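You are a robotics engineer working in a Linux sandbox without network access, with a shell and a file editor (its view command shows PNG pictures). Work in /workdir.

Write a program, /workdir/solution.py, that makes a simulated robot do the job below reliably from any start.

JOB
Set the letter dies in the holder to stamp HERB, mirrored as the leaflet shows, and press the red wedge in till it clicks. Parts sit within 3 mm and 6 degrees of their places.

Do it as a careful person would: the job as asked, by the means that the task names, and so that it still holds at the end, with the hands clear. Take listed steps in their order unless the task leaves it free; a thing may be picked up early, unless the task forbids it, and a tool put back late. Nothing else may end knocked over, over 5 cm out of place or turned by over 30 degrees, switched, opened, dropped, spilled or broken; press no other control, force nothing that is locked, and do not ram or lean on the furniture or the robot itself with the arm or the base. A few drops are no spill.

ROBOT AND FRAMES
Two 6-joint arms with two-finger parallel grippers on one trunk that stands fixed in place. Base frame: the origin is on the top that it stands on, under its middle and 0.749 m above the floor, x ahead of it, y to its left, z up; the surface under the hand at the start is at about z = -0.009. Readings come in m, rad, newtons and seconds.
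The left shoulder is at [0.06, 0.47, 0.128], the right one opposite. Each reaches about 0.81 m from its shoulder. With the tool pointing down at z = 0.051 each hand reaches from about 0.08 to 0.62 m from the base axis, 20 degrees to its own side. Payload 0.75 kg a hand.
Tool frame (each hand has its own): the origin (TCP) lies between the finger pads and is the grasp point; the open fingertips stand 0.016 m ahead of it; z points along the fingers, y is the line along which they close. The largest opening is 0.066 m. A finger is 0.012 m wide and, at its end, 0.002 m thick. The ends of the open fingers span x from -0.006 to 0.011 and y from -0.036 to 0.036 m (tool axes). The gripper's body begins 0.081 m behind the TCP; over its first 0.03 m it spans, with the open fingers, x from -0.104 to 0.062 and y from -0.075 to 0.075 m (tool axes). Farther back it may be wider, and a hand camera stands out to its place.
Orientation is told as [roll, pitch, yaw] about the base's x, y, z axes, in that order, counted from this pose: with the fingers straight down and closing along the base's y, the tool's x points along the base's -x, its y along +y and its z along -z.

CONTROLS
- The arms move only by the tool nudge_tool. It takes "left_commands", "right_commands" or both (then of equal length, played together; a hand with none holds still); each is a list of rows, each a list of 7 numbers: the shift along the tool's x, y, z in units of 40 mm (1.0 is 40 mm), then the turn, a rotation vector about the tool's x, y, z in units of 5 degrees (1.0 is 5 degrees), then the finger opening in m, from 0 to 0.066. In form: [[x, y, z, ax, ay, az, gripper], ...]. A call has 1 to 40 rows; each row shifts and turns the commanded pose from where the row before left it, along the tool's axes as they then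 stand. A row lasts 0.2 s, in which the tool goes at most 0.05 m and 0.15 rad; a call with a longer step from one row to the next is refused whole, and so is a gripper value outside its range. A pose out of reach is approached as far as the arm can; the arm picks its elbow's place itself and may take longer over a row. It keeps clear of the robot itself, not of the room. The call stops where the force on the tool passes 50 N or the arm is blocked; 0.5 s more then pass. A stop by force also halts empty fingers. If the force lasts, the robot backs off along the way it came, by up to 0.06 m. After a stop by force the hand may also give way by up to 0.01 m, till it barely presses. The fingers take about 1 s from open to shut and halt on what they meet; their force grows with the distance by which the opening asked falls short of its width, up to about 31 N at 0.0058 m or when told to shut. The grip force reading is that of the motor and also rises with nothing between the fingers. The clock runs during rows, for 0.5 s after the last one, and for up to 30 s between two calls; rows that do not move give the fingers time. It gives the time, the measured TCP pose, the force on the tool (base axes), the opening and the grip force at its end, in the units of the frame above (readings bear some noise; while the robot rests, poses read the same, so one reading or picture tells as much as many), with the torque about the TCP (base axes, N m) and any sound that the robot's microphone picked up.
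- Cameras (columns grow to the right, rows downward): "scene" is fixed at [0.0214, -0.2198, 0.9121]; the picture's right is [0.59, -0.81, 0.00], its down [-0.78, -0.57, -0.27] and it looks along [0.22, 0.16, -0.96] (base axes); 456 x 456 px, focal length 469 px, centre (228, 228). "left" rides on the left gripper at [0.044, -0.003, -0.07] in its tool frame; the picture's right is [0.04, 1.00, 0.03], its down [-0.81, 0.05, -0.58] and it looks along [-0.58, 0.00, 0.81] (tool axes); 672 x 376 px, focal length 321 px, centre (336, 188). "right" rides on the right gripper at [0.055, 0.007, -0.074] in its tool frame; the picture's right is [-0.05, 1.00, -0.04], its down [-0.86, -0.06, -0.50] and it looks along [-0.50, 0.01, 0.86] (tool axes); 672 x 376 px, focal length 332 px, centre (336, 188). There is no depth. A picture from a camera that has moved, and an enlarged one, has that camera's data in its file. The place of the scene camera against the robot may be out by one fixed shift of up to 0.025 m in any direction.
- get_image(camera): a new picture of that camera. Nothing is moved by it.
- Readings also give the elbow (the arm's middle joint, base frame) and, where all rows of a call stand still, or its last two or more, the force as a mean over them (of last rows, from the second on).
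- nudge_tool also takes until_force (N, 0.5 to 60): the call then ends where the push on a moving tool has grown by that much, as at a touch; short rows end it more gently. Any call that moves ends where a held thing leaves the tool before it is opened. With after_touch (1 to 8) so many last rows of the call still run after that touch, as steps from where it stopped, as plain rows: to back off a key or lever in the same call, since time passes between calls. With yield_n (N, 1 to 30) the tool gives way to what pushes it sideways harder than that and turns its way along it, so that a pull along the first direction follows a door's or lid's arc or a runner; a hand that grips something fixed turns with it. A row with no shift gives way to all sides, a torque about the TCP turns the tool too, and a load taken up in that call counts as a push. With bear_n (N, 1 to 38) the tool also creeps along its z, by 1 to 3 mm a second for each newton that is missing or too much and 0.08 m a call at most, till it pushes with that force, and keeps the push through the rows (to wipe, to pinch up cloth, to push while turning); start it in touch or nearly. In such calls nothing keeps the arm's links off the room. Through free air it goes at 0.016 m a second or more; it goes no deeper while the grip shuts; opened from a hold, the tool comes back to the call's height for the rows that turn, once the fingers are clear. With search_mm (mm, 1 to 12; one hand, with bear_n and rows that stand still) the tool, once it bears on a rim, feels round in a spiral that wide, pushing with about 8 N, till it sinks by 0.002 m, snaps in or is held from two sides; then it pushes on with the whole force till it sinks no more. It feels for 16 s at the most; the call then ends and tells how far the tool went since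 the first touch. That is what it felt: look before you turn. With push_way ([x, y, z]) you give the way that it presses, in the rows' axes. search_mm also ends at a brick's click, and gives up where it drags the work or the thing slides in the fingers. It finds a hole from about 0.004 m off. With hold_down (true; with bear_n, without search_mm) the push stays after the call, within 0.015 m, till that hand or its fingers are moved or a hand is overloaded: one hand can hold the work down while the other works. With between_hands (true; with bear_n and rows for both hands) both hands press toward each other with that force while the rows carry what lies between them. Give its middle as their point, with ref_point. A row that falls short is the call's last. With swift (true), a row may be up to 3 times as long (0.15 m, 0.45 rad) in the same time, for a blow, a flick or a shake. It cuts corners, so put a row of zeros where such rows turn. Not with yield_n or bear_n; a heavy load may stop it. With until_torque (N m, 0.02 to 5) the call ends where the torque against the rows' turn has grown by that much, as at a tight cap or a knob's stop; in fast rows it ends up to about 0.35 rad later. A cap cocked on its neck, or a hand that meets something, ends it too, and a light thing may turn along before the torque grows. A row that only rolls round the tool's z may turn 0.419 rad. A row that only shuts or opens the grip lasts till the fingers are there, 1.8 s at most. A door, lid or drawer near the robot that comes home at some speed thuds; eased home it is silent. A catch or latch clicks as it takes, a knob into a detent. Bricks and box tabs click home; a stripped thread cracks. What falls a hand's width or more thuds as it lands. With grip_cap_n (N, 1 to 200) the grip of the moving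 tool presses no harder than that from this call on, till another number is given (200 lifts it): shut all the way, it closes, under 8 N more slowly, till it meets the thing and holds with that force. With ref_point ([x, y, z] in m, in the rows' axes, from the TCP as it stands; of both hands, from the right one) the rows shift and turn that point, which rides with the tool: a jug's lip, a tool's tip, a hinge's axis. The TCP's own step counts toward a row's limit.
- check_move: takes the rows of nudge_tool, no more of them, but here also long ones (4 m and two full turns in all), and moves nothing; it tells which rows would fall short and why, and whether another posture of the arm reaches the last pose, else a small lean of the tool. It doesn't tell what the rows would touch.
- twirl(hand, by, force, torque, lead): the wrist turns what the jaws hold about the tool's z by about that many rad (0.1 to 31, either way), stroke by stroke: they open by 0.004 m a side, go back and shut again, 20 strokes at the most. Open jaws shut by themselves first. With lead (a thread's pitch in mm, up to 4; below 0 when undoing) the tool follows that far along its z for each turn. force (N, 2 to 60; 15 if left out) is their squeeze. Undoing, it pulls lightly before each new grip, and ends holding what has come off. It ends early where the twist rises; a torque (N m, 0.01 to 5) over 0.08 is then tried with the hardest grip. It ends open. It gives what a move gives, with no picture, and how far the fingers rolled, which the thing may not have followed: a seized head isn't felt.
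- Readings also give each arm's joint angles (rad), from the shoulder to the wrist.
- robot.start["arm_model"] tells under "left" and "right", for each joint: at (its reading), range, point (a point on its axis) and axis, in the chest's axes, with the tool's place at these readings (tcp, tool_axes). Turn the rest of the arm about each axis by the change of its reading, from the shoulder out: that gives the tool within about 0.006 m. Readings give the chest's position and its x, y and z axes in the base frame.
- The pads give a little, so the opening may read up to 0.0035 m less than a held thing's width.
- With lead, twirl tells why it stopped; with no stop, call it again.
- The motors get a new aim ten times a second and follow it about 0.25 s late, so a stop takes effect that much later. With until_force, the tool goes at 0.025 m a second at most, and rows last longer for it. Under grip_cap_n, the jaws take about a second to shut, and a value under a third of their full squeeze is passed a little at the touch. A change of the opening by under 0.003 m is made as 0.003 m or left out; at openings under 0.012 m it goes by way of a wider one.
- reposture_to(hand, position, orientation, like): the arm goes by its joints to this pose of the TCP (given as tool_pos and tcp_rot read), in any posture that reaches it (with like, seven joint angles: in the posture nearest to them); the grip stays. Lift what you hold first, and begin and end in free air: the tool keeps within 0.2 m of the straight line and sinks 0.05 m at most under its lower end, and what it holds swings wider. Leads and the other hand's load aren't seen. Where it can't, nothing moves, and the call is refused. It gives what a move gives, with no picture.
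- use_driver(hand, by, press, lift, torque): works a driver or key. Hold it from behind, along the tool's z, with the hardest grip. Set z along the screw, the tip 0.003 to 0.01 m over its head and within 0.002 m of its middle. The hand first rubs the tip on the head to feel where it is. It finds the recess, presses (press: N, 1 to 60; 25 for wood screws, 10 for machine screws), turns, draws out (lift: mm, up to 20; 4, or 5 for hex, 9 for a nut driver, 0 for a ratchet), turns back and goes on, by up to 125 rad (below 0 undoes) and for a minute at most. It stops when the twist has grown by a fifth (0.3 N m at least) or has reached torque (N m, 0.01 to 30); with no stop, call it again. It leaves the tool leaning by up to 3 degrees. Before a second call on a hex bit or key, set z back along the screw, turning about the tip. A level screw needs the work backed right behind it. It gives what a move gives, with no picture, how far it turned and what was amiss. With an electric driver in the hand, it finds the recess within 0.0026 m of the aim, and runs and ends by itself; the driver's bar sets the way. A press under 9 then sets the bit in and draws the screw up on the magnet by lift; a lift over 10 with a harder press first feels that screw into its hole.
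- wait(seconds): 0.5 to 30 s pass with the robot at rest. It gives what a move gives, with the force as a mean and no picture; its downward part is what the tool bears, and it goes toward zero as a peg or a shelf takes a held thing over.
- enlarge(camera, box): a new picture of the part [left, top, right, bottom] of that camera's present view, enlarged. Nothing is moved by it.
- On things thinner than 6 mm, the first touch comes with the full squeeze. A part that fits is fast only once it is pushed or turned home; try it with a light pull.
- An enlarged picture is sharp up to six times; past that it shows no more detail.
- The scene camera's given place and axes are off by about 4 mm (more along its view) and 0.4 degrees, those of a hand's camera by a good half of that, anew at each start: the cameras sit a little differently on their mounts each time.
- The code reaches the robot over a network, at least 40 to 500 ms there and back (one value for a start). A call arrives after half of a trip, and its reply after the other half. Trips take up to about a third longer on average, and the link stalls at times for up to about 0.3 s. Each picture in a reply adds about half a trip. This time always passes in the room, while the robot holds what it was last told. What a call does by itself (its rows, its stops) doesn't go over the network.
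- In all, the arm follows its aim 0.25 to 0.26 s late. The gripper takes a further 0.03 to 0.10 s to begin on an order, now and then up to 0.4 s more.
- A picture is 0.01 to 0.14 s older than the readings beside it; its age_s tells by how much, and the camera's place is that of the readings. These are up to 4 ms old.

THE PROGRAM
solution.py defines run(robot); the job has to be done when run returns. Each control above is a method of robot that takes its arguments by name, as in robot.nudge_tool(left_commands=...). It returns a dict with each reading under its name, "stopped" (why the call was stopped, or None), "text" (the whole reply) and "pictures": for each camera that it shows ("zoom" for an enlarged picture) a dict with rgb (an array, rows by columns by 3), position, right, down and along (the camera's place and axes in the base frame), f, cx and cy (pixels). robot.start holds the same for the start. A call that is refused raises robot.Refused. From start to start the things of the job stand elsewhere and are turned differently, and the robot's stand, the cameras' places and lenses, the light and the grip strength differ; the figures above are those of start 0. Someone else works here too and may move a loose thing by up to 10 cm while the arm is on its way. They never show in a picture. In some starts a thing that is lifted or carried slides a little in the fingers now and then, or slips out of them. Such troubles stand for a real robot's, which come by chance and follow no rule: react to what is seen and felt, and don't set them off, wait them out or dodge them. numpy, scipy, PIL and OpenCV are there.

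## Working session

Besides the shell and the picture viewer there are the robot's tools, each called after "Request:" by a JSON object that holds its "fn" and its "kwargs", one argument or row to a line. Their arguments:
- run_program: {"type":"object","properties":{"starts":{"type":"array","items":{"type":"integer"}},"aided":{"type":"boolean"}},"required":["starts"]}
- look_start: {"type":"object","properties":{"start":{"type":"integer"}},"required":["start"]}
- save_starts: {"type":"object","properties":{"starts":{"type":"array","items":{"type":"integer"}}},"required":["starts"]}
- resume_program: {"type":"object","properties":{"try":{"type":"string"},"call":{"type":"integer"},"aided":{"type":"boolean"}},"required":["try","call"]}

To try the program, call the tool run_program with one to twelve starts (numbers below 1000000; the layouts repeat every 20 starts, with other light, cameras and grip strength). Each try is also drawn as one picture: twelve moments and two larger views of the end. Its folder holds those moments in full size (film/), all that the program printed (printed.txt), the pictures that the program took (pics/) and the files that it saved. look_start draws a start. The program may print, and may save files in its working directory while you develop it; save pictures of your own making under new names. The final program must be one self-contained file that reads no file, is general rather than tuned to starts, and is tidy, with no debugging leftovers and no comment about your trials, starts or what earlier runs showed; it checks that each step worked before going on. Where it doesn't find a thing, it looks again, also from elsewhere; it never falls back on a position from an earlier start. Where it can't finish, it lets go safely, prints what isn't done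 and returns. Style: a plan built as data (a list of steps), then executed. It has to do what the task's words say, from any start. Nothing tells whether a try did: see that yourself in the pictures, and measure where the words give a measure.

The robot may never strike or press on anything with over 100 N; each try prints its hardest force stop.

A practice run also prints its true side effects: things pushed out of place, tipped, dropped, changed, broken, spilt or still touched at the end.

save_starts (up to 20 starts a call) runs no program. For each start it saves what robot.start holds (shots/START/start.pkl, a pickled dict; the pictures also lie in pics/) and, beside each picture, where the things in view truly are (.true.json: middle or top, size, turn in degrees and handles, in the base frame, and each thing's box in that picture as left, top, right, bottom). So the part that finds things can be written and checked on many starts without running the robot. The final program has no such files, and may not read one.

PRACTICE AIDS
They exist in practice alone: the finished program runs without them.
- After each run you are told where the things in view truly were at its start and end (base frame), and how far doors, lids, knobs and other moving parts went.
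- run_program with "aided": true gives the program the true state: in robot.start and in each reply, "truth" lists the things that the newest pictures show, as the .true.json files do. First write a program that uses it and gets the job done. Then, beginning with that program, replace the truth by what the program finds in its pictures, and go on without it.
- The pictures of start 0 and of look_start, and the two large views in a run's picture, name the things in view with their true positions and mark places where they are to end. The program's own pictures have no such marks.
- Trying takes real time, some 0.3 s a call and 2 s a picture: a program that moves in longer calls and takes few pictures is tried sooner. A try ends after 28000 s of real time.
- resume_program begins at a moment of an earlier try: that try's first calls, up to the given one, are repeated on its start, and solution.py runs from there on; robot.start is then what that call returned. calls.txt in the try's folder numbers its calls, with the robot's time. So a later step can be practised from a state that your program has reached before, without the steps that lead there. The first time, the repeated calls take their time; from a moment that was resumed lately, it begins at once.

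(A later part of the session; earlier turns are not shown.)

```bash
cd /workdir && ls && wc -l src/*.py && cat src/7_body.py src/8_job.py src/9_run.py
```

```text
dev
final_025.py
mk.sh
mont.py
pics
runs
shots
solution.py
src
src_015
src_020
src_028
src_031
start0
  270 src/1_geometry.py
  182 src/2_view.py
  136 src/3_arm.py
  246 src/4_world.py
  128 src/5_space.py
  116 src/6_planner.py
  249 src/7_body.py
  266 src/8_job.py
   13 src/9_run.py
 1606 total
# ---------------------------------------------------------------- moving and looking

Vantage = namedtuple("Vantage", "cost arm pose")


class Body:
    """Moves the hands by their true poses, and keeps the world up to date by looking."""

    SIGHTS = {RED: [("holder", Z), ("wedge", X), ("wedge", Y), ("wedge", Z)],
              LETTER: [(name, Z) for name in LETTERS]}  # by a patch's kind: name, way that is up
    OUTLOOKS = [(260, 150), (330, 20), (160, 40), (220, 300)]  # ahead, and to the arm's side

    def __init__(self, robot):
        self.robot = robot
        self.sounds = []
        self.arms = {side: Arm(robot, side, self.sounds) for side in ("right", "left")}
        self.world = World(self.arms)
        pictures = {side: robot.start["pictures"][side] for side in self.arms}
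        for side, picture in pictures.items():
            self.world.calibrate_mount(side, picture)
        self.space = Space(self.world, [self.world.view(*item) for item in pictures.items()])
        self.planner = Planner(self.world, self.space)
        self.parked = set()
        self.unsure = set()  # parts that may lie as one of their look-alikes

    def route(self, arm, goal, height, bend):
        """Joint angles along a level way from over the hand to over the goal."""
        def at(tip, R):
            lean = np.cross(Z, arm.shoulder - tip)
            for angle in np.arange(0, 40, 2) * DEG:
                T = frame(tip, rot(angle * lean / norm(lean)) @ R) @ frame(-TIP)
                if arm.ik(T)[2] > arm.LOWEST[2]:
                    break
            return arm.ik(T)

        ends = (self.world.pose(arm.side), goal)
        a, b = (np.maximum(apply(T, TIP), (-1e3, -1e3, height)) for T in ends)
        first, last = at(a, ends[0][:3, :3]), at(b, ends[1][:3, :3])
        first[5] = np.unwrap([arm.joints[5], first[5]])[1]
        aside = bend * ((240, -120 * arm.sign, 0) - (a + b) * (0.5, 0.5, 0))
        path = []
        for t in np.linspace(0, 1, int(max(norm(b - a) / 28, abs(last - first).max() / 0.2)) + 3):
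            between = first + t * (last - first)
            tip = a + t * (b - a) + math.sin(math.pi * t) * aside
            path.append([*at(tip, arm.fk(between)[:3, :3])[:5], between[5]])

    def travel(self, arm, goal):
        """Go up, across and down to a pose in free air."""
        if self.world.joints_for(arm, goal)[2] < arm.LOWEST[2] - 0.1:
            raise Trouble(f"the {arm.side} arm doesn't reach")
        routes = []
        for height, bend in itertools.product((85, 150), (0, 0.5, 1)):
            path = self.route(arm, goal, self.world.table() + height, bend)
            gaps = self.space.clearance(np.array([arm.fk(q) for q in path]), arm.opening,
                                        self.world.children(arm.side))
            routes.append((gaps.min(), path - self.world.offsets(arm.side)))
            if gaps.min() > min(20, gaps[0] - 2, gaps[-1] - 2):
                break
        self.parked.discard(arm)
        path = max(routes, key=lambda route: route[0])[1]
        arm.glide([arm.joints, *path, self.world.joints_for(arm, goal)])
        arm.reconcile()

    def go(self, arm, goal):
        """Travel, with the other arm out of the way."""
        self.park(*(other for other in self.arms.values() if other is not arm))
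        self.travel(arm, goal)

    def park(self, *arms):
        for arm in arms:
            if arm not in self.parked:
                self.travel(arm, frame((280, -470 * arm.sign, 220), DOWN))
                self.parked.add(arm)

    def move(self, arm, goal, point=TIP, leeway=(0.004, 0.002, 0.008), free=True):
        """A short and slow move that is most exact at a point of the tool. Gives its miss."""
        arm.creep(arm.spare(self.world.joints_for(arm, goal), point, leeway), free)
        return apply(self.world.pose(arm.side), point) - apply(goal, point)

    def settle(self, arm, goal, tolerance, point=TIP):
        """Move until the point is within the tolerance sideways, and near its height."""
        learnt = arm.drift.copy(), arm.slack.copy()
        miss = self.move(arm, goal, point)
        for tries in range(8):
            if norm(miss[:2]) < tolerance and abs(miss[2]) < 1 + tolerance:
                break
            last, miss = miss, self.move(arm, goal, point, (0.007, 0.0025, 0.014))
            short = math.hypot(*miss[:2], max(miss[2], 0))
            if tries and short > 3 + tolerance and norm(miss - last) < 2.5:
                arm.drift, arm.slack = learnt
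                self.world.forget("holder")  # the hand may have pushed it
                raise Trouble(f"the {arm.side} hand is held up")

    def picture(self, camera):
        return self.world.view(camera, self.robot.get_image(camera=camera)["pictures"][camera])

    def close_up(self, view, point, radius):
        """An enlarged picture of what a view shows around a point."""
        eye = inv(self.world.camera(view))
        share = np.clip(radius * view.f / apply(eye, point)[2] / view.size[1], 1 / 12, 0.5)
        middle = np.clip(view.project(eye, point), share * view.size, (1 - share) * view.size)
        box = np.rint([*(middle - share * view.size), *(middle + share * view.size)]).tolist()
        reply = self.robot.enlarge(camera=view.camera, box=box)
        return self.world.view(view.camera, reply["pictures"]["zoom"])

    def vantages(self, arms, point, distance, headings, elevations):
        """Where a hand's camera can look at a point from (angles in degrees), the best first."""
        found = []
        for arm in arms:
            tilt = math.acos(arm.mount[2, 2]) - 8 * DEG
            back = frame(-arm.mount[:3, 3] - distance * rot(-tilt * Y) @ Z)
            turns = [rot(heading * DEG * Z) @ rot((tilt + (up - 90) * DEG) * Y)
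                     for heading in headings for up in elevations]
            poses = np.array([frame(point, R @ DOWN) @ back for R in turns])
            costs = self.planner.strain(arm, poses) + 3 * self.space.over_clutter(poses)
            costs[self.space.clearance(poses, 66) < 25] = math.inf
            found += [Vantage(cost, arm, T) for cost, T in zip(costs, poses) if cost < math.inf]
        return sorted(found, key=lambda vantage: vantage.cost)

    def view_from(self, vantage):
        if not self.world.children(vantage.arm.side):
            vantage.arm.opening = 66
        self.go(vantage.arm, vantage.pose)
        return self.picture(vantage.arm.side)

    def unplaced(self):
        """The holder and what sits in it, while the holder is missing."""
        return [key for key, thing in self.world.things.items()
                if {key, thing.parent} & self.world.missing]

    def gap(self, spot):
        return self.space.distance(spot[None], self.unplaced())[0]

    def interpret(self, zoom, spot, usual, fallen):
        """The quality and the thing for a patch: a usual sight, or one of the fallen parts."""
        def on_table(options):
            if self.gap(spot) > 0:
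                quality, thing = self.world.identify(zoom, spot, options)
                if self.gap(apply(thing.base, spot[2] * Z)) > 0:
                    return quality, thing
            return 0, None

        results = [on_table(usual)]
        if fallen and results[0][0] < FAINT:
            results.append(on_table(itertools.product(fallen, AXES)))
        if fallen and results[0][0] < SURE and self.gap(spot) < 30:
            quality, thing = self.world.identify(zoom, spot, itertools.product(fallen, SLANTS), 12)
            results.append((quality - 0.04, thing))
        return max(results, key=lambda result: result[0])

    def scan(self, view, thorough=False):
        """Identify the patches that no known thing accounts for. Lost parts may lie any way.
        A thorough scan allows that for all parts, and also looks on top of other things."""
        world, found, camera = self.world, [], self.world.camera(view)
        fallen = {name for name in PARTS if thorough or world.losses[name]}
        for key in set(world.things) - {"holder", *self.unplaced()}:
            view.cover(world.in_camera(view, key), SHAPES[key].samples[:, :3])
        centre = world.ground(view, view.centre, 0)
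        for kind, pixel in view.blobs(view.f / norm(centre - camera[:3, 3])):
            spot = world.ground(view, pixel, 20 if kind == LETTER else 14)
            gap = self.space.distance(spot[None], world.things if thorough else self.unplaced())
            wanted = world.missing & {name for name, _ in self.SIGHTS[kind]}
            if wanted and gap > 6 and 0 < spot[0] < 600 and abs(spot[1]) < 480:
                zoom = self.close_up(view, spot, 110 if "holder" in wanted else 60)
                around = spot + 15 * np.array(AXES)
                if zoom.shows(zoom.project(inv(camera), around)).all():
                    quality, thing = self.interpret(zoom, spot, self.SIGHTS[kind], wanted & fallen)
                    if quality > SURE:
                        found.append((quality, thing, zoom.picture))
        for _, thing, picture in sorted(found, key=lambda result: -result[0]):
            if thing.name in world.missing:
                lift = thing.base[2, 3]
                pixel = view.project(inv(camera), apply(thing.base, (world.table() + 14) * Z))
                spot = world.ground(view, pixel, 14 + lift)
                if lift or self.gap(spot) > 0:
                    base = frame((*spot[:2], lift), thing.base[:3, :3])
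                    world.discover(world.view(view.camera, picture), thing._replace(base=base))
                    if lift or thing.name == "wedge" or thing.rest[2, 2] < 0.9:
                        self.unsure.add(thing.name)

    def overviews(self, first):
        """Views of the whole table: the scene camera's, and the hands' from above."""
        outlooks = [(None, None)] + [(arm, (x, -y * arm.sign, 0))
                                     for x, y in self.OUTLOOKS for arm in self.arms.values()]
        for arm, point in outlooks[first:] + outlooks[:first]:
            if arm is None:
                self.park(*self.arms.values())
                yield self.picture("scene")
            else:
                vantages = self.vantages([arm], point, 340, range(0, 360, 30), (60, 70, 80))
                yield from map(self.view_from, vantages[:1])

    def find(self, names):
        """Look for things until all are found, in a second round thoroughly.
        The search for a thing that is lost again and again begins somewhere else each time."""
        world = self.world
        first = max([0] + [world.losses[name] - 1 for name in world.missing & set(names)])
        for thorough in (False, True):
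            for view in self.overviews(first) if world.missing & set(names) else ():
                self.follow(view, set(world.children("table")) - world.missing)
                self.scan(view, thorough)
                if not world.missing & set(names):
                    return
        if world.missing & set(names):
            raise Trouble("not found: " + ", ".join(sorted(world.missing & set(names))))

    def examine(self, name):
        """Tell how a part lies from its look-alikes, by looking at it from several sides."""
        world, thing = self.world, self.world.things[name]
        rivals = [thing._replace(rest=thing.rest @ turn) for turn in look_alikes(name)]
        scores, leeway = np.zeros(len(rivals)), spread(2, 0.3, 0, 2)
        side = min(world.pose(name)[:3, :2].T, key=lambda axis: abs(axis[2]))
        heading, aslant = math.atan2(side[1], side[0]) / DEG, 20 if name == "wedge" else 45
        vantages = []
        for turn in heading + np.array([-aslant, aslant, 180 - aslant, 180 + aslant]):
            vantages += self.vantages(self.arms.values(), world.middle(name), 170,
                                      (turn - 15, turn, turn + 15), (30, 40))[:1]
        for vantage in sorted(vantages, key=lambda vantage: vantage.cost):
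            view = self.view_from(vantage)
            self.follow(view, set(world.children("table")) - {name})
            zoom = self.close_up(view, world.middle(name), 32)
            fits = [world.trial(zoom, rival, leeway) for rival in rivals]
            scores += [(fit.quality - GOOD) * fit.samples for fit in fits]
            world.things[name] = rivals[scores.argmax()]
            world.loosen(name, leeway)
            world.observe(zoom, name)
            if scores.max() > max(np.sort(scores)[-2], 0) + 22:
                return self.unsure.discard(name)
        if scores.max() < 0:
            self.lose(name)

    def follow(self, view, keys):
        """Refine the poses of those things that the view shows, the holder first."""
        for key in sorted(keys, key=lambda key: key != "holder"):
            self.world.observe(view, key)

    def require(self, view, key, least=GOOD):
        """Measure a thing that isn't held; it has to be close to where it was."""
        before = self.world.middle(key)
        fit = self.world.track(view, key, spread(5, 0.5, 0.2, 5), least)
        if fit.quality <= least or norm((self.world.middle(key) - before)[:2]) > 12:
            self.lose(key)

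    def lose(self, key):
        self.world.forget(key)
        raise Trouble(f"{key} is not where it should be")


# ---------------------------------------------------------------- the job

class Job(Body):
    """The steps of the plan."""

    def __init__(self, robot):
        super().__init__(robot)
        self.done = set()

    def remaining(self):
        """The steps of the plan that aren't done, or have come undone."""
        seated = [None, *self.world.children("holder")]
        self.done = {(step, name) for step, name in self.done if name in seated}
        return [step for step in PLAN if step not in self.done]

    def perform(self, step, name):
        getattr(self, step)(*filter(None, [name]))
        self.done.add((step, name))

    def recover(self):
        """Set down what is still held, and draw the hands back."""
        world = self.world
        for arm in self.arms.values():
            for name in world.children(arm.side):
                arm.grip(arm.opening)
                if arm.width < arm.opening + 2.5:
                    world.forget(name)
            if arm.opening < 66 and not world.children(arm.side):
                self.let_go(arm)
        self.park(*self.arms.values())
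        for arm in self.arms.values():
            for name in world.children(arm.side):
                self.scan(self.picture("scene"))
                self.set_down(arm, *self.planner.choose_station(name, self.grasp(arm, name))[1:])
                self.park(arm)

    def survey(self):
        """Find the things, then learn each arm's errors by looking at them from two sides."""
        world, scene = self.world, self.picture("scene")
        self.space.blank_arms(scene)
        self.space.chart(scene)
        self.find(["holder"] + PARTS)
        for arm in self.arms.values():
            for headings, distance in ((range(0, 180, 30), 240), (range(180, 360, 30), 190)):
                for vantage in self.vantages([arm], world.middle("holder"), distance, headings,
                                             range(40, 81, 10))[:1]:
                    view = self.view_from(vantage)
                    self.follow(view, ["holder", *world.things])
                    self.scan(view)
        self.space.chart(scene)
        self.space.explain_clutter(scene)

    def insert(self, name):
        """Bring a part to its seat, by way of the table where it needs another grasp."""
        for _ in range(6):
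            self.find(["holder", name])
            if name in self.unsure:
                self.examine(name)
            if self.is_seated(name, 4, 8):
                return self.note_seated(name)
            arm = self.pick(name)
            pose, lying = self.planner.choose_target(name, self.grasp(arm, name))
            if lying is None:
                return self.set_in(arm, name, pose)
            self.set_down(arm, pose, lying)
        raise Trouble(f"{name} doesn't get to the holder")

    def is_seated(self, name, distance, degrees):
        offsets = [untwist(inv(self.planner.seat(name) @ turn) @ self.world.pose(name))
                   for turn in symmetries(name)]
        return any(norm(off[:3]) < distance and norm(off[3:]) < degrees * DEG for off in offsets)

    def note_seated(self, name):
        thing = Thing(name, "holder", frame(SEATS[name] * self.world.scale() * X), frame(FLOOR * Z))
        self.world.put(name, thing, spread(1, 1.5 if name == "wedge" else 0.1, 0.2, 1.5))

    def pick(self, name):
        """Take a part up and measure how it sits in the fingers. Gives the arm that has it."""
        world = self.world
        arm, grip, span = self.planner.choose_grasp(name)
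        self.planner.failed.append(world.pose(name) @ grip)
        arm.opening = span + JAW_ROOM
        self.go(arm, world.pose(name) @ grip @ frame(-45 * Z))
        zoom = self.close_up(self.picture(arm.side), world.middle(name), 40)
        self.require(zoom, name, SURE if world.losses[name] < 2 else GOOD)
        self.settle(arm, world.pose(name) @ grip @ frame(-18 * Z), 2)
        self.require(self.picture(arm.side), name)
        self.settle(arm, world.pose(name) @ grip, 1)
        arm.grip(span - 7)
        if abs(arm.width - span + 1.5) > 3:
            world.forget(name)
            raise Trouble(f"the fingers missed {name}")
        self.planner.failed.pop()
        world.attach(name, arm.side)
        self.move(arm, raised(world.pose(arm.side), 25))
        view = self.picture(arm.side)
        world.observe(view, name)
        self.check_hold(view, name)
        return arm

    def grasp(self, arm, name):
        return Grasp(arm, inv(self.world.pose(name)) @ self.world.pose(arm.side), arm.width)

    def check_hold(self, view, name):
        if not self.world.watch(view, name):
            raise Trouble(f"{name} is not in the fingers as it should be")

    def let_go(self, arm):
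        arm.bear(arm.joints, 0)
        arm.grip(min(arm.width + JAW_ROOM, 66))

    def set_down(self, arm, pose, lying):
        world, name = self.world, lying.name
        self.go(arm, raised(pose, 35) @ self.grasp(arm, name).pose)
        view = self.picture(arm.side)
        self.follow(view, world.children("table"))
        world.watch(view, name)
        self.settle(arm, raised(pose, 6) @ self.grasp(arm, name).pose, 2)
        self.move(arm, raised(pose, -0.5) @ self.grasp(arm, name).pose, free=False)
        self.let_go(arm)
        world.put(name, lying, spread(2, 0.1, 0.2, 3))
        self.move(arm, world.pose(arm.side) @ frame(-35 * Z))

    def look_at_holder(self, arm):
        """Measure the holder, the parts in it and the part in the hand."""
        view = self.picture(arm.side)
        self.require(view, "holder")
        for name in self.world.children(arm.side):
            self.check_hold(view, name)
        for name in self.world.children("holder"):
            fit = self.world.track(view, name, spread(1.5, 0, 0, 1))
            if name in LETTERS and fit.samples > 60 and fit.quality < FAINT / 2:
                self.lose(name)
        return view

    def set_in(self, arm, name, seat):
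        """Dip one edge of the tilted part into the slot, lean it on the wall, slide it down."""
        world, scale = self.world, self.world.scale()
        turn = inv(self.planner.seat(name)) @ seat
        half, roll = SHAPES[name].size * scale / 2, 3 / SHAPES[name].size[1]
        end, side = np.multiply((POCKET_END, POCKET_HALF) if name == "wedge"
                                else (SLOT_END, SLOT_HALF), scale)

        def aim(x, off_wall, depth, tilt=roll):
            place = frame((x, wall * (side - off_wall), RIM * scale - depth), rot(-wall * tilt * X))
            pose = world.pose("holder") @ place @ frame(-wall * half[1] * Y) @ turn
            return pose @ self.grasp(arm, name).pose

        def feel(*stop):
            """Move in touch with the holder. Gives the depth that the low edge reaches."""
            low_edge = apply(inv(turn @ self.grasp(arm, name).pose), wall * half[1] * Y)
            self.move(arm, aim(*stop), low_edge, (0.012, 0.0008, 0.04), free=False)
            return RIM * scale - apply(self.in_holder(arm.side), low_edge)[2]

        def enter():
            entry = min(self.row_end(name) + half[0] + 3, end - half[0] - 1.5)
            self.settle(arm, aim(entry + 2, 2.5, -3), 1.5)
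            feel(entry, 2.5, -3)
            depth = feel(entry, 2.5, 4.5)
            if depth < 1.5:
                feel(entry - 2, 3, depth)
                depth = feel(entry - 2, 3, 6)
            for push, lift in ((2, 0), (4, 0.7), (7, 0.7)):
                feel(entry - push / 3, -push, depth - lift)
                depth = feel(entry - push / 3, -push, 10)
                if depth > 5.5:
                    return True
            return False

        home, strains = SEATS[name] * scale, {}
        for wall in (1, -1):
            strains[wall] = self.planner.strain(arm, aim(home, 3, -26)[None])[0]
        wall = min(strains, key=strains.get)
        self.go(arm, aim(home + 5, 3, -28))
        self.sounds.clear()
        for _ in range(4):
            self.look_at_holder(arm)
            self.settle(arm, aim(home + 4, 3, -22), 2)
            self.settle(arm, aim(home + 4, 3, -4), 2)
            self.look_at_holder(arm)
            if enter():
                break
            self.move(arm, raised(world.pose(arm.side), 25))
        else:
            raise Trouble(f"{name} doesn't enter the holder")
        feel(self.in_holder(name)[0, 3], 0, 11, 0)
        packed = self.packed_end(name) + half[0]
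        for x in {"H": [home], "wedge": []}.get(name, [packed - 1.5, packed - 4]):
            feel(x, 0.4, 11, 0)
            if self.in_holder(name)[0, 3] < packed + 1:
                break
        proud = self.in_holder(name)[2, 3] - FLOOR * scale
        if proud > 4:
            self.move(arm, raised(world.pose(arm.side), -proud), free=False)
        self.look_at_holder(arm)
        if self.in_holder(name)[2, 3] > RIM * scale - 5:
            raise Trouble(f"{name} doesn't go down into the holder")
        self.let_go(arm)
        self.note_seated(name)
        self.move(arm, world.pose(arm.side) @ frame(-40 * Z))
        self.require(self.look_at_holder(arm), name, FAINT if name == "wedge" else GOOD)

    def in_holder(self, key):
        return inv(self.world.pose("holder")) @ self.world.pose(key)

    def packed_end(self, name):
        """Where, along the holder, the parts before this one end when they are packed tight."""
        widths = [SHAPES[other].size[0] for other in PARTS[:PARTS.index(name)]]
        return (SLOT_START + sum(widths)) * self.world.scale()

    def row_end(self, name):
        """Where the parts before this one end as they stand."""
        sides = [self.in_holder(other)[0, 3] + SHAPES[other].size[0] * self.world.scale() / 2
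                 for other in PARTS[:PARTS.index(name)]]
        return max([self.packed_end(name), *sides])

    def press(self, name):
        """Push the wedge home with the shut fingers."""
        world = self.world
        self.find(["holder"])

        def aim(yaw, height):
            top = apply(self.in_holder(name), 2 * SHAPES[name].middle * world.scale()) + X
            return world.pose("holder") @ frame(top + height * Z, rot(yaw * Z) @ DOWN) @ frame(-TIP)

        arm, yaw = min(itertools.product(self.arms.values(), np.arange(4) * math.pi / 2),
                       key=lambda way: self.planner.strain(way[0], aim(way[1], 20)[None])[0])
        arm.opening = 66
        self.go(arm, aim(yaw, 25))
        self.require(self.look_at_holder(arm), name, FAINT)
        arm.grip(4)
        self.settle(arm, aim(yaw, 3), 1)
        self.move(arm, aim(yaw, -2), leeway=(0.012, 0, 0.04), free=False)
        touch = arm.joints
        for force in (6, 12, 18, 24, 30, 35, 40, 44):
            arm.bear(touch, force)
            if self.clicked() or norm(arm.reply[f"{arm.side}_ft_force"]) > 44:
                break
        arm.bear(touch, 0)
        self.move(arm, raised(world.pose(arm.side), 30))
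        arm.grip(66)
        if not self.clicked():
            raise Trouble("the wedge didn't click")
        self.note_seated(name)

    def clicked(self):
        """Whether the wedge was heard to snap in, and not to pop out again."""
        heard = " ".join(self.sounds)
        return heard.count("snap") + heard.count("click") > heard.count("pop")

    def inspect(self):
        """Look at the finished stamp, tell what is amiss, and draw the hands back."""
        self.find(["holder"])
        vantages = self.vantages(self.arms.values(), self.world.middle("holder"), 190,
                                 range(0, 360, 30), (60, 70))
        if not vantages:
            raise Trouble("there is no way to look at the holder")
        view = self.view_from(vantages[0])
        self.require(view, "holder")
        for name in PARTS:
            fit = self.world.track(view, name, spread(1.5, 1.5, 0, 1), FAINT)
            if fit.quality < FAINT or not self.is_seated(name, 5 if name == "wedge" else 3, 6):
                print(f"Not done: {name} is not seen in its place in the locked holder")
        self.park(*self.arms.values())


def run(robot):
    """Work through the plan. The last two attempts only let go and clear the hands."""
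    job = Job(robot)
    for attempts_left in range(26, 0, -1):
        try:
            job.recover()
            while attempts_left > 2 and job.remaining():
                job.perform(*job.remaining()[0])
            break
        except (Trouble, robot.Refused, np.linalg.LinAlgError) as trouble:
            print("Trouble:", trouble)
    for step, name in job.remaining():
        print("Not done:", step, name or "")
```

```bash
cd /workdir && cat src/4_world.py; cat runs/034_start50014/printed.txt | head -60; ls runs/034_start50014; ls runs/034_start50014/pics | wc -l
```

```text
# ---------------------------------------------------------------- what is known

# A thing's pose: its parent's, then base, then the filter's correction, then rest (scaled).
Thing = namedtuple("Thing", "name parent base rest")
PARTS = [name for step, name in PLAN if step == "insert"]


def spread(xy, z, tilt, yaw):
    """The six sigmas of a pose, from mm and degrees."""
    return np.array([xy, xy, z, tilt * DEG, tilt * DEG, yaw * DEG])


FAINT, GOOD, SURE = 0.3, 0.55, 0.72  # qualities of a fit: it is there; to follow it; to name it


class World:
    """A Kalman filter over the table's height, the things and the robot's own errors."""

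    PLAY = np.array([0.08, 0.08, 0.08, 0.3, 0.25, 0.3]) * DEG
    SLIP = np.array([1.5, 0.3, 2.5, DEG / 2, 4 * DEG, DEG / 2])  # of a held part, tool axes

    def __init__(self, arms):
        self.arms, self.things, self.index = arms, {}, {}
        self.missing, self.losses = set(SHAPES), Counter()
        self.x, self.P = np.zeros(0), np.zeros((0, 0))
        self.postures = {side: arm.joints for side, arm in arms.items()}
        self.reset("table", [8])
        self.reset("scale", [0.045])
        self.reset("scene", spread(12, 14, 0.5, 0.5))
        for side in arms:
            self.reset((side, "joints"), np.array([1.2, 0.5, 0.5, 3, 3, 3.5]) * DEG)
            self.reset((side, "play"), self.PLAY)
            self.reset((side, "mount"), spread(1.8, 3.3, 0.28, 0.28))

    def copy(self):
        return copy.deepcopy(self, {id(self.arms): self.arms})

    def reset(self, key, sigmas):
        if key not in self.index:
            self.index[key] = len(self.x) + np.arange(len(sigmas))
            self.x, self.P = (np.pad(a, (0, len(sigmas))) for a in (self.x, self.P))
        self.fade(key, 0, sigmas)

    def fade(self, key, kept, sigmas):
        """Keep a share of what is known about a key, and add fresh uncertainty."""
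        i = self.index[key]
        self.x[i] *= kept
        self.P[i] *= kept
        self.P[:, i] *= kept
        self.P[i, i] += np.square(sigmas)

    def __getitem__(self, key):
        return self.x[self.index[key]]

    def table(self):
        return self["table"][0] - 6

    def scale(self, key=None):
        return 1 + self["scale"][0] + (self[key][6] if key else 0)

    def offsets(self, side):
        return self[side, "joints"] + self[side, "play"]

    def joints_for(self, arm, T):
        return arm.ik(T) - self.offsets(arm.side)

    def pose(self, key):
        """The true pose of the table, a hand or a thing."""
        if key == "table":
            return frame(self.table() * Z)
        if key in self.arms:
            return self.arms[key].fk(self.arms[key].joints + self.offsets(key))
        _, parent, base, rest = self.things[key]
        return self.pose(parent) @ base @ twist(self[key][:6]) @ scaled(rest, self.scale(key))

    def middle(self, key):
        return apply(self.pose(key), SHAPES[self.things[key].name].middle * self.scale(key))

    def camera(self, view):
        if view.camera == "scene":
            return view.read @ twist(self["scene"])
        arm = self.arms[view.camera]
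        mount = inv(arm.fk(view.joints)) @ view.read @ twist(self[arm.side, "mount"])
        return arm.fk(view.joints + self.offsets(arm.side)) @ mount

    def put(self, key, thing, sigmas):
        self.things[key] = thing
        self.reset(key, [*sigmas, 0.002 if thing.name in PARTS + ["holder"] else 0.05])

    def attach(self, name, side):
        """From now on the thing moves with a hand."""
        local, middle = inv(self.pose(side)) @ self.pose(name), SHAPES[name].middle
        base, rest = frame(apply(local, middle * self.scale())), scaled(local, 0) @ frame(-middle)
        self.put(name, Thing(name, side, base, rest), spread(1, 1, 0.7, 1))

    def loosen(self, key, sigmas):
        self.fade(key, 1, [*sigmas, 0])

    def forget(self, key):
        """Give a thing up as missing. What sits in the holder is found again along with it."""
        self.missing.add(key)
        self.losses[key] += 1
        if key != "holder":
            del self.things[key]

    def children(self, parent):
        return [key for key, thing in self.things.items() if thing.parent == parent]

    def view(self, camera, picture):
        """A view of the present moment, with the fingers blanked out."""
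        if camera == "scene":
            return View(camera, picture)
        arm = self.arms[camera]
        view = View(camera, picture, arm.joints)
        kept = math.exp(-norm(arm.joints - self.postures[camera]) / 1.5 - 0.01)
        self.fade((camera, "play"), kept, self.PLAY * math.sqrt(1 - kept ** 2))
        self.postures[camera] = arm.joints
        for side in (1, -1):
            corners = [finger_corners(arm.width, side, back) for back in (0, 60)]
            view.cover(inv(self.camera(view)) @ self.pose(camera), np.vstack(corners))
        return view

    def predict(self, function, doubt=0.003):
        """A pose that depends on the state, its Jacobian and its covariance."""
        state, T = self.x, function()

        def change(step):
            self.x = state + step
            return untwist(inv(T) @ function())

        H = slope(change, len(state))[1]
        self.x = state
        S = H @ self.P @ H.T
        return T, H, S + np.diag(doubt * np.diag(S) + spread(0.1, 0.2, 0.15, 0.1) ** 2)

    def correct(self, H, prior, fit):
        gain, information = self.P @ H.T, 0.1 * fit.information
        self.x = self.x + gain @ np.linalg.solve(prior, fit.change)
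        P = self.P - gain @ np.linalg.solve(np.eye(6) + information @ prior, information) @ gain.T
        self.P = (P + P.T) / 2

    def calibrate_mount(self, side, picture):
        """Find a hand camera's place from the outlines of its open fingers."""
        arm = self.arms[side]
        view, samples = View(side, picture, arm.joints), fingers_shape(arm.width).samples
        T, H, prior = self.predict(lambda: inv(self.camera(view)) @ self.pose(side))
        fit = view.fit(T, lambda T: samples[view.shows(view.project(T, samples[:, :3]))], prior)
        if fit.quality > 0.4:
            self.correct(H, prior, fit)

    def in_camera(self, view, key):
        return scaled(inv(self.camera(view)) @ self.pose(key), 1 / self.scale(key))

    def visible(self, view, key, T):
        """The thing's samples that the picture shows if it is at T."""
        eye, pose = inv(T)[:3, 3], self.pose(key)
        samples = SHAPES[self.things[key].name].seen_from(eye)
        held = self.things[key].parent == view.camera
        samples = samples[view.shows(view.project(T, samples[:, :3]), held)]
        if pose[2, 2] < 0.95:  # a letter outshines its flanks only while it faces upward
            samples[samples[:, 9] == LETTER, 9] = PLAIN
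        for other, thing in self.things.items():
            if other != key and len(samples):
                M = scaled(inv(self.pose(other)) @ pose, 1 / self.scale())
                margin = 1.5 if thing.parent in self.arms else -0.4
                hidden = SHAPES[thing.name].hides(apply(M, eye), apply(M, samples[:, :3]), margin)
                samples = samples[~hidden]
        return samples

    def observe(self, view, key, least=GOOD):
        """Fit a thing to a view, and take the result in if it is good enough."""
        if len(self.visible(view, key, self.in_camera(view, key))) < 20:
            return NO_FIT
        T, H, prior = self.predict(lambda: self.in_camera(view, key))
        fit = view.fit(T, lambda T: self.visible(view, key, T), prior)
        if fit.quality > least:
            self.correct(H, prior, fit)
        return fit

    def trial(self, view, thing, sigmas):
        """The fit of a known thing, or of a variant of it; what is known stays as it is."""
        world = self.copy()
        world.things[thing.name] = thing
        world.loosen(thing.name, sigmas)
        return world.observe(view, thing.name)

    def track(self, view, key, sigmas, least=GOOD):
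        """Observe a thing that may have been shifted by about the sigmas."""
        still, shifted = (self.trial(view, self.things[key], s) for s in (sigmas / 20, sigmas))
        moved = shifted.quality > max(still.quality + 0.12, least)
        self.loosen(key, sigmas if moved else sigmas / 20)
        return self.observe(view, key, least)

    def watch(self, view, key):
        """Measure a held part anew if it has slid in the fingers. Whether it is seen there."""
        still = self.trial(view, self.things[key], self.SLIP / 10)
        if still.quality < FAINT or still.surprise > 13:
            for sigmas in (self.SLIP, 2.5 * self.SLIP):
                slid = self.trial(view, self.things[key], sigmas)
                if slid.quality > max(still.quality - 0.1, FAINT):
                    self.loosen(key, sigmas)
                    return self.observe(view, key, FAINT).quality > FAINT
        return still.quality > 0

    def discover(self, view, thing):
        """Take up a thing, flat on the table or propped up, where the view shows it."""
        key, propped = thing.name, thing.base[2, 3] > 0
        self.missing.discard(key)
        self.put(key, thing, spread(100, 12, 7, 7) if propped else spread(100, 0.1, 0.2, 5))
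        T, H, prior = self.predict(lambda: self.in_camera(view, key), 0)
        ray = T[:3, 3] @ T[:3, :3] / norm(T[:3, 3])
        self.correct(H, prior, NO_FIT._replace(information=np.pad(np.eye(3) - np.outer(ray, ray),
                                                                  (0, 3))))
        return self.observe(view, key)

    def ground(self, view, pixel, height):
        """Where a pixel's ray comes down to a height above the table."""
        camera = self.camera(view)
        ray = camera[:3, :3] @ view.ray(pixel)
        return camera[:3, 3] + ray * (self.table() + height - camera[2, 3]) / min(ray[2], -0.01)

    def identify(self, view, spot, options, lift=0):
        """The quality and the thing for the likeliest of the options (name, way that is up)."""
        eye, scale = inv(self.camera(view)), self.scale()
        density = view.f / apply(eye, spot)[2]
        guesses = []
        for name, up in options:
            rest = frame(-41 * X) if name == "holder" else resting(name, up)
            found = []
            for yaw in np.arange(0, 360, 3 if name == "holder" else 10) * DEG:
                base = frame((*spot[:2], lift), rot(yaw * Z))
                T = scaled(eye @ self.pose("table") @ base, 1 / scale) @ rest
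                samples = SHAPES[name].seen_from(inv(T)[:3, 3])
                score, shift = view.score(T, samples[::len(samples) // 120 + 1], 12 * density,
                                          max(1, round(density)))
                place = self.ground(view, view.project(eye, spot) + shift, spot[2] - self.table())
                base[:2, 3] = place[:2]
                found.append((score, Thing(name, "table", base, rest)))
            guesses += [b for a, b, c in zip(found[-1:] + found, found, found[1:] + found)
                        if b[0] >= max(a[0], c[0])]
        guesses.sort(key=lambda guess: -guess[0])
        fits = [(self.copy().discover(view, thing), thing) for _, thing in guesses[:5]]
        return max(((fit.quality * min(fit.samples / 60, 1), thing) for fit, thing in fits),
                   key=lambda result: result[0])


Trouble: the right arm stopped: stopped in row 9 (right hand): the held thing left the tool; the commanded pose is now the measured one
Trouble: the left arm stopped: stopped in row 7 (left hand): the held thing left the tool; the commanded pose is now the measured one
Trouble: the right arm stopped: stopped in row 9 (right hand): the held thing left the tool; the commanded pose is now the measured one
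Trouble: E is not where it should be
Trouble: not found: E
Trouble: not found: E
Trouble: not found: E
Trouble: not found: E
Trouble: not found: E
Trouble: not found: E
Trouble: not found: E
Trouble: not found: E
Trouble: not found: E
Trouble: not found: E
Trouble: not found: E
Trouble: not found: E
Trouble: not found: E
Trouble: not found: E
Trouble: not found: E
Trouble: not found: E
Trouble: not found: E
Trouble: not found: E
Trouble: not found: E
Trouble: not found: E
Not done: insert E
Not done: insert wedge
Not done: press wedge
Not done: inspect 
calls.txt
film
film.png
pics
printed.txt
solution.py
1406
```

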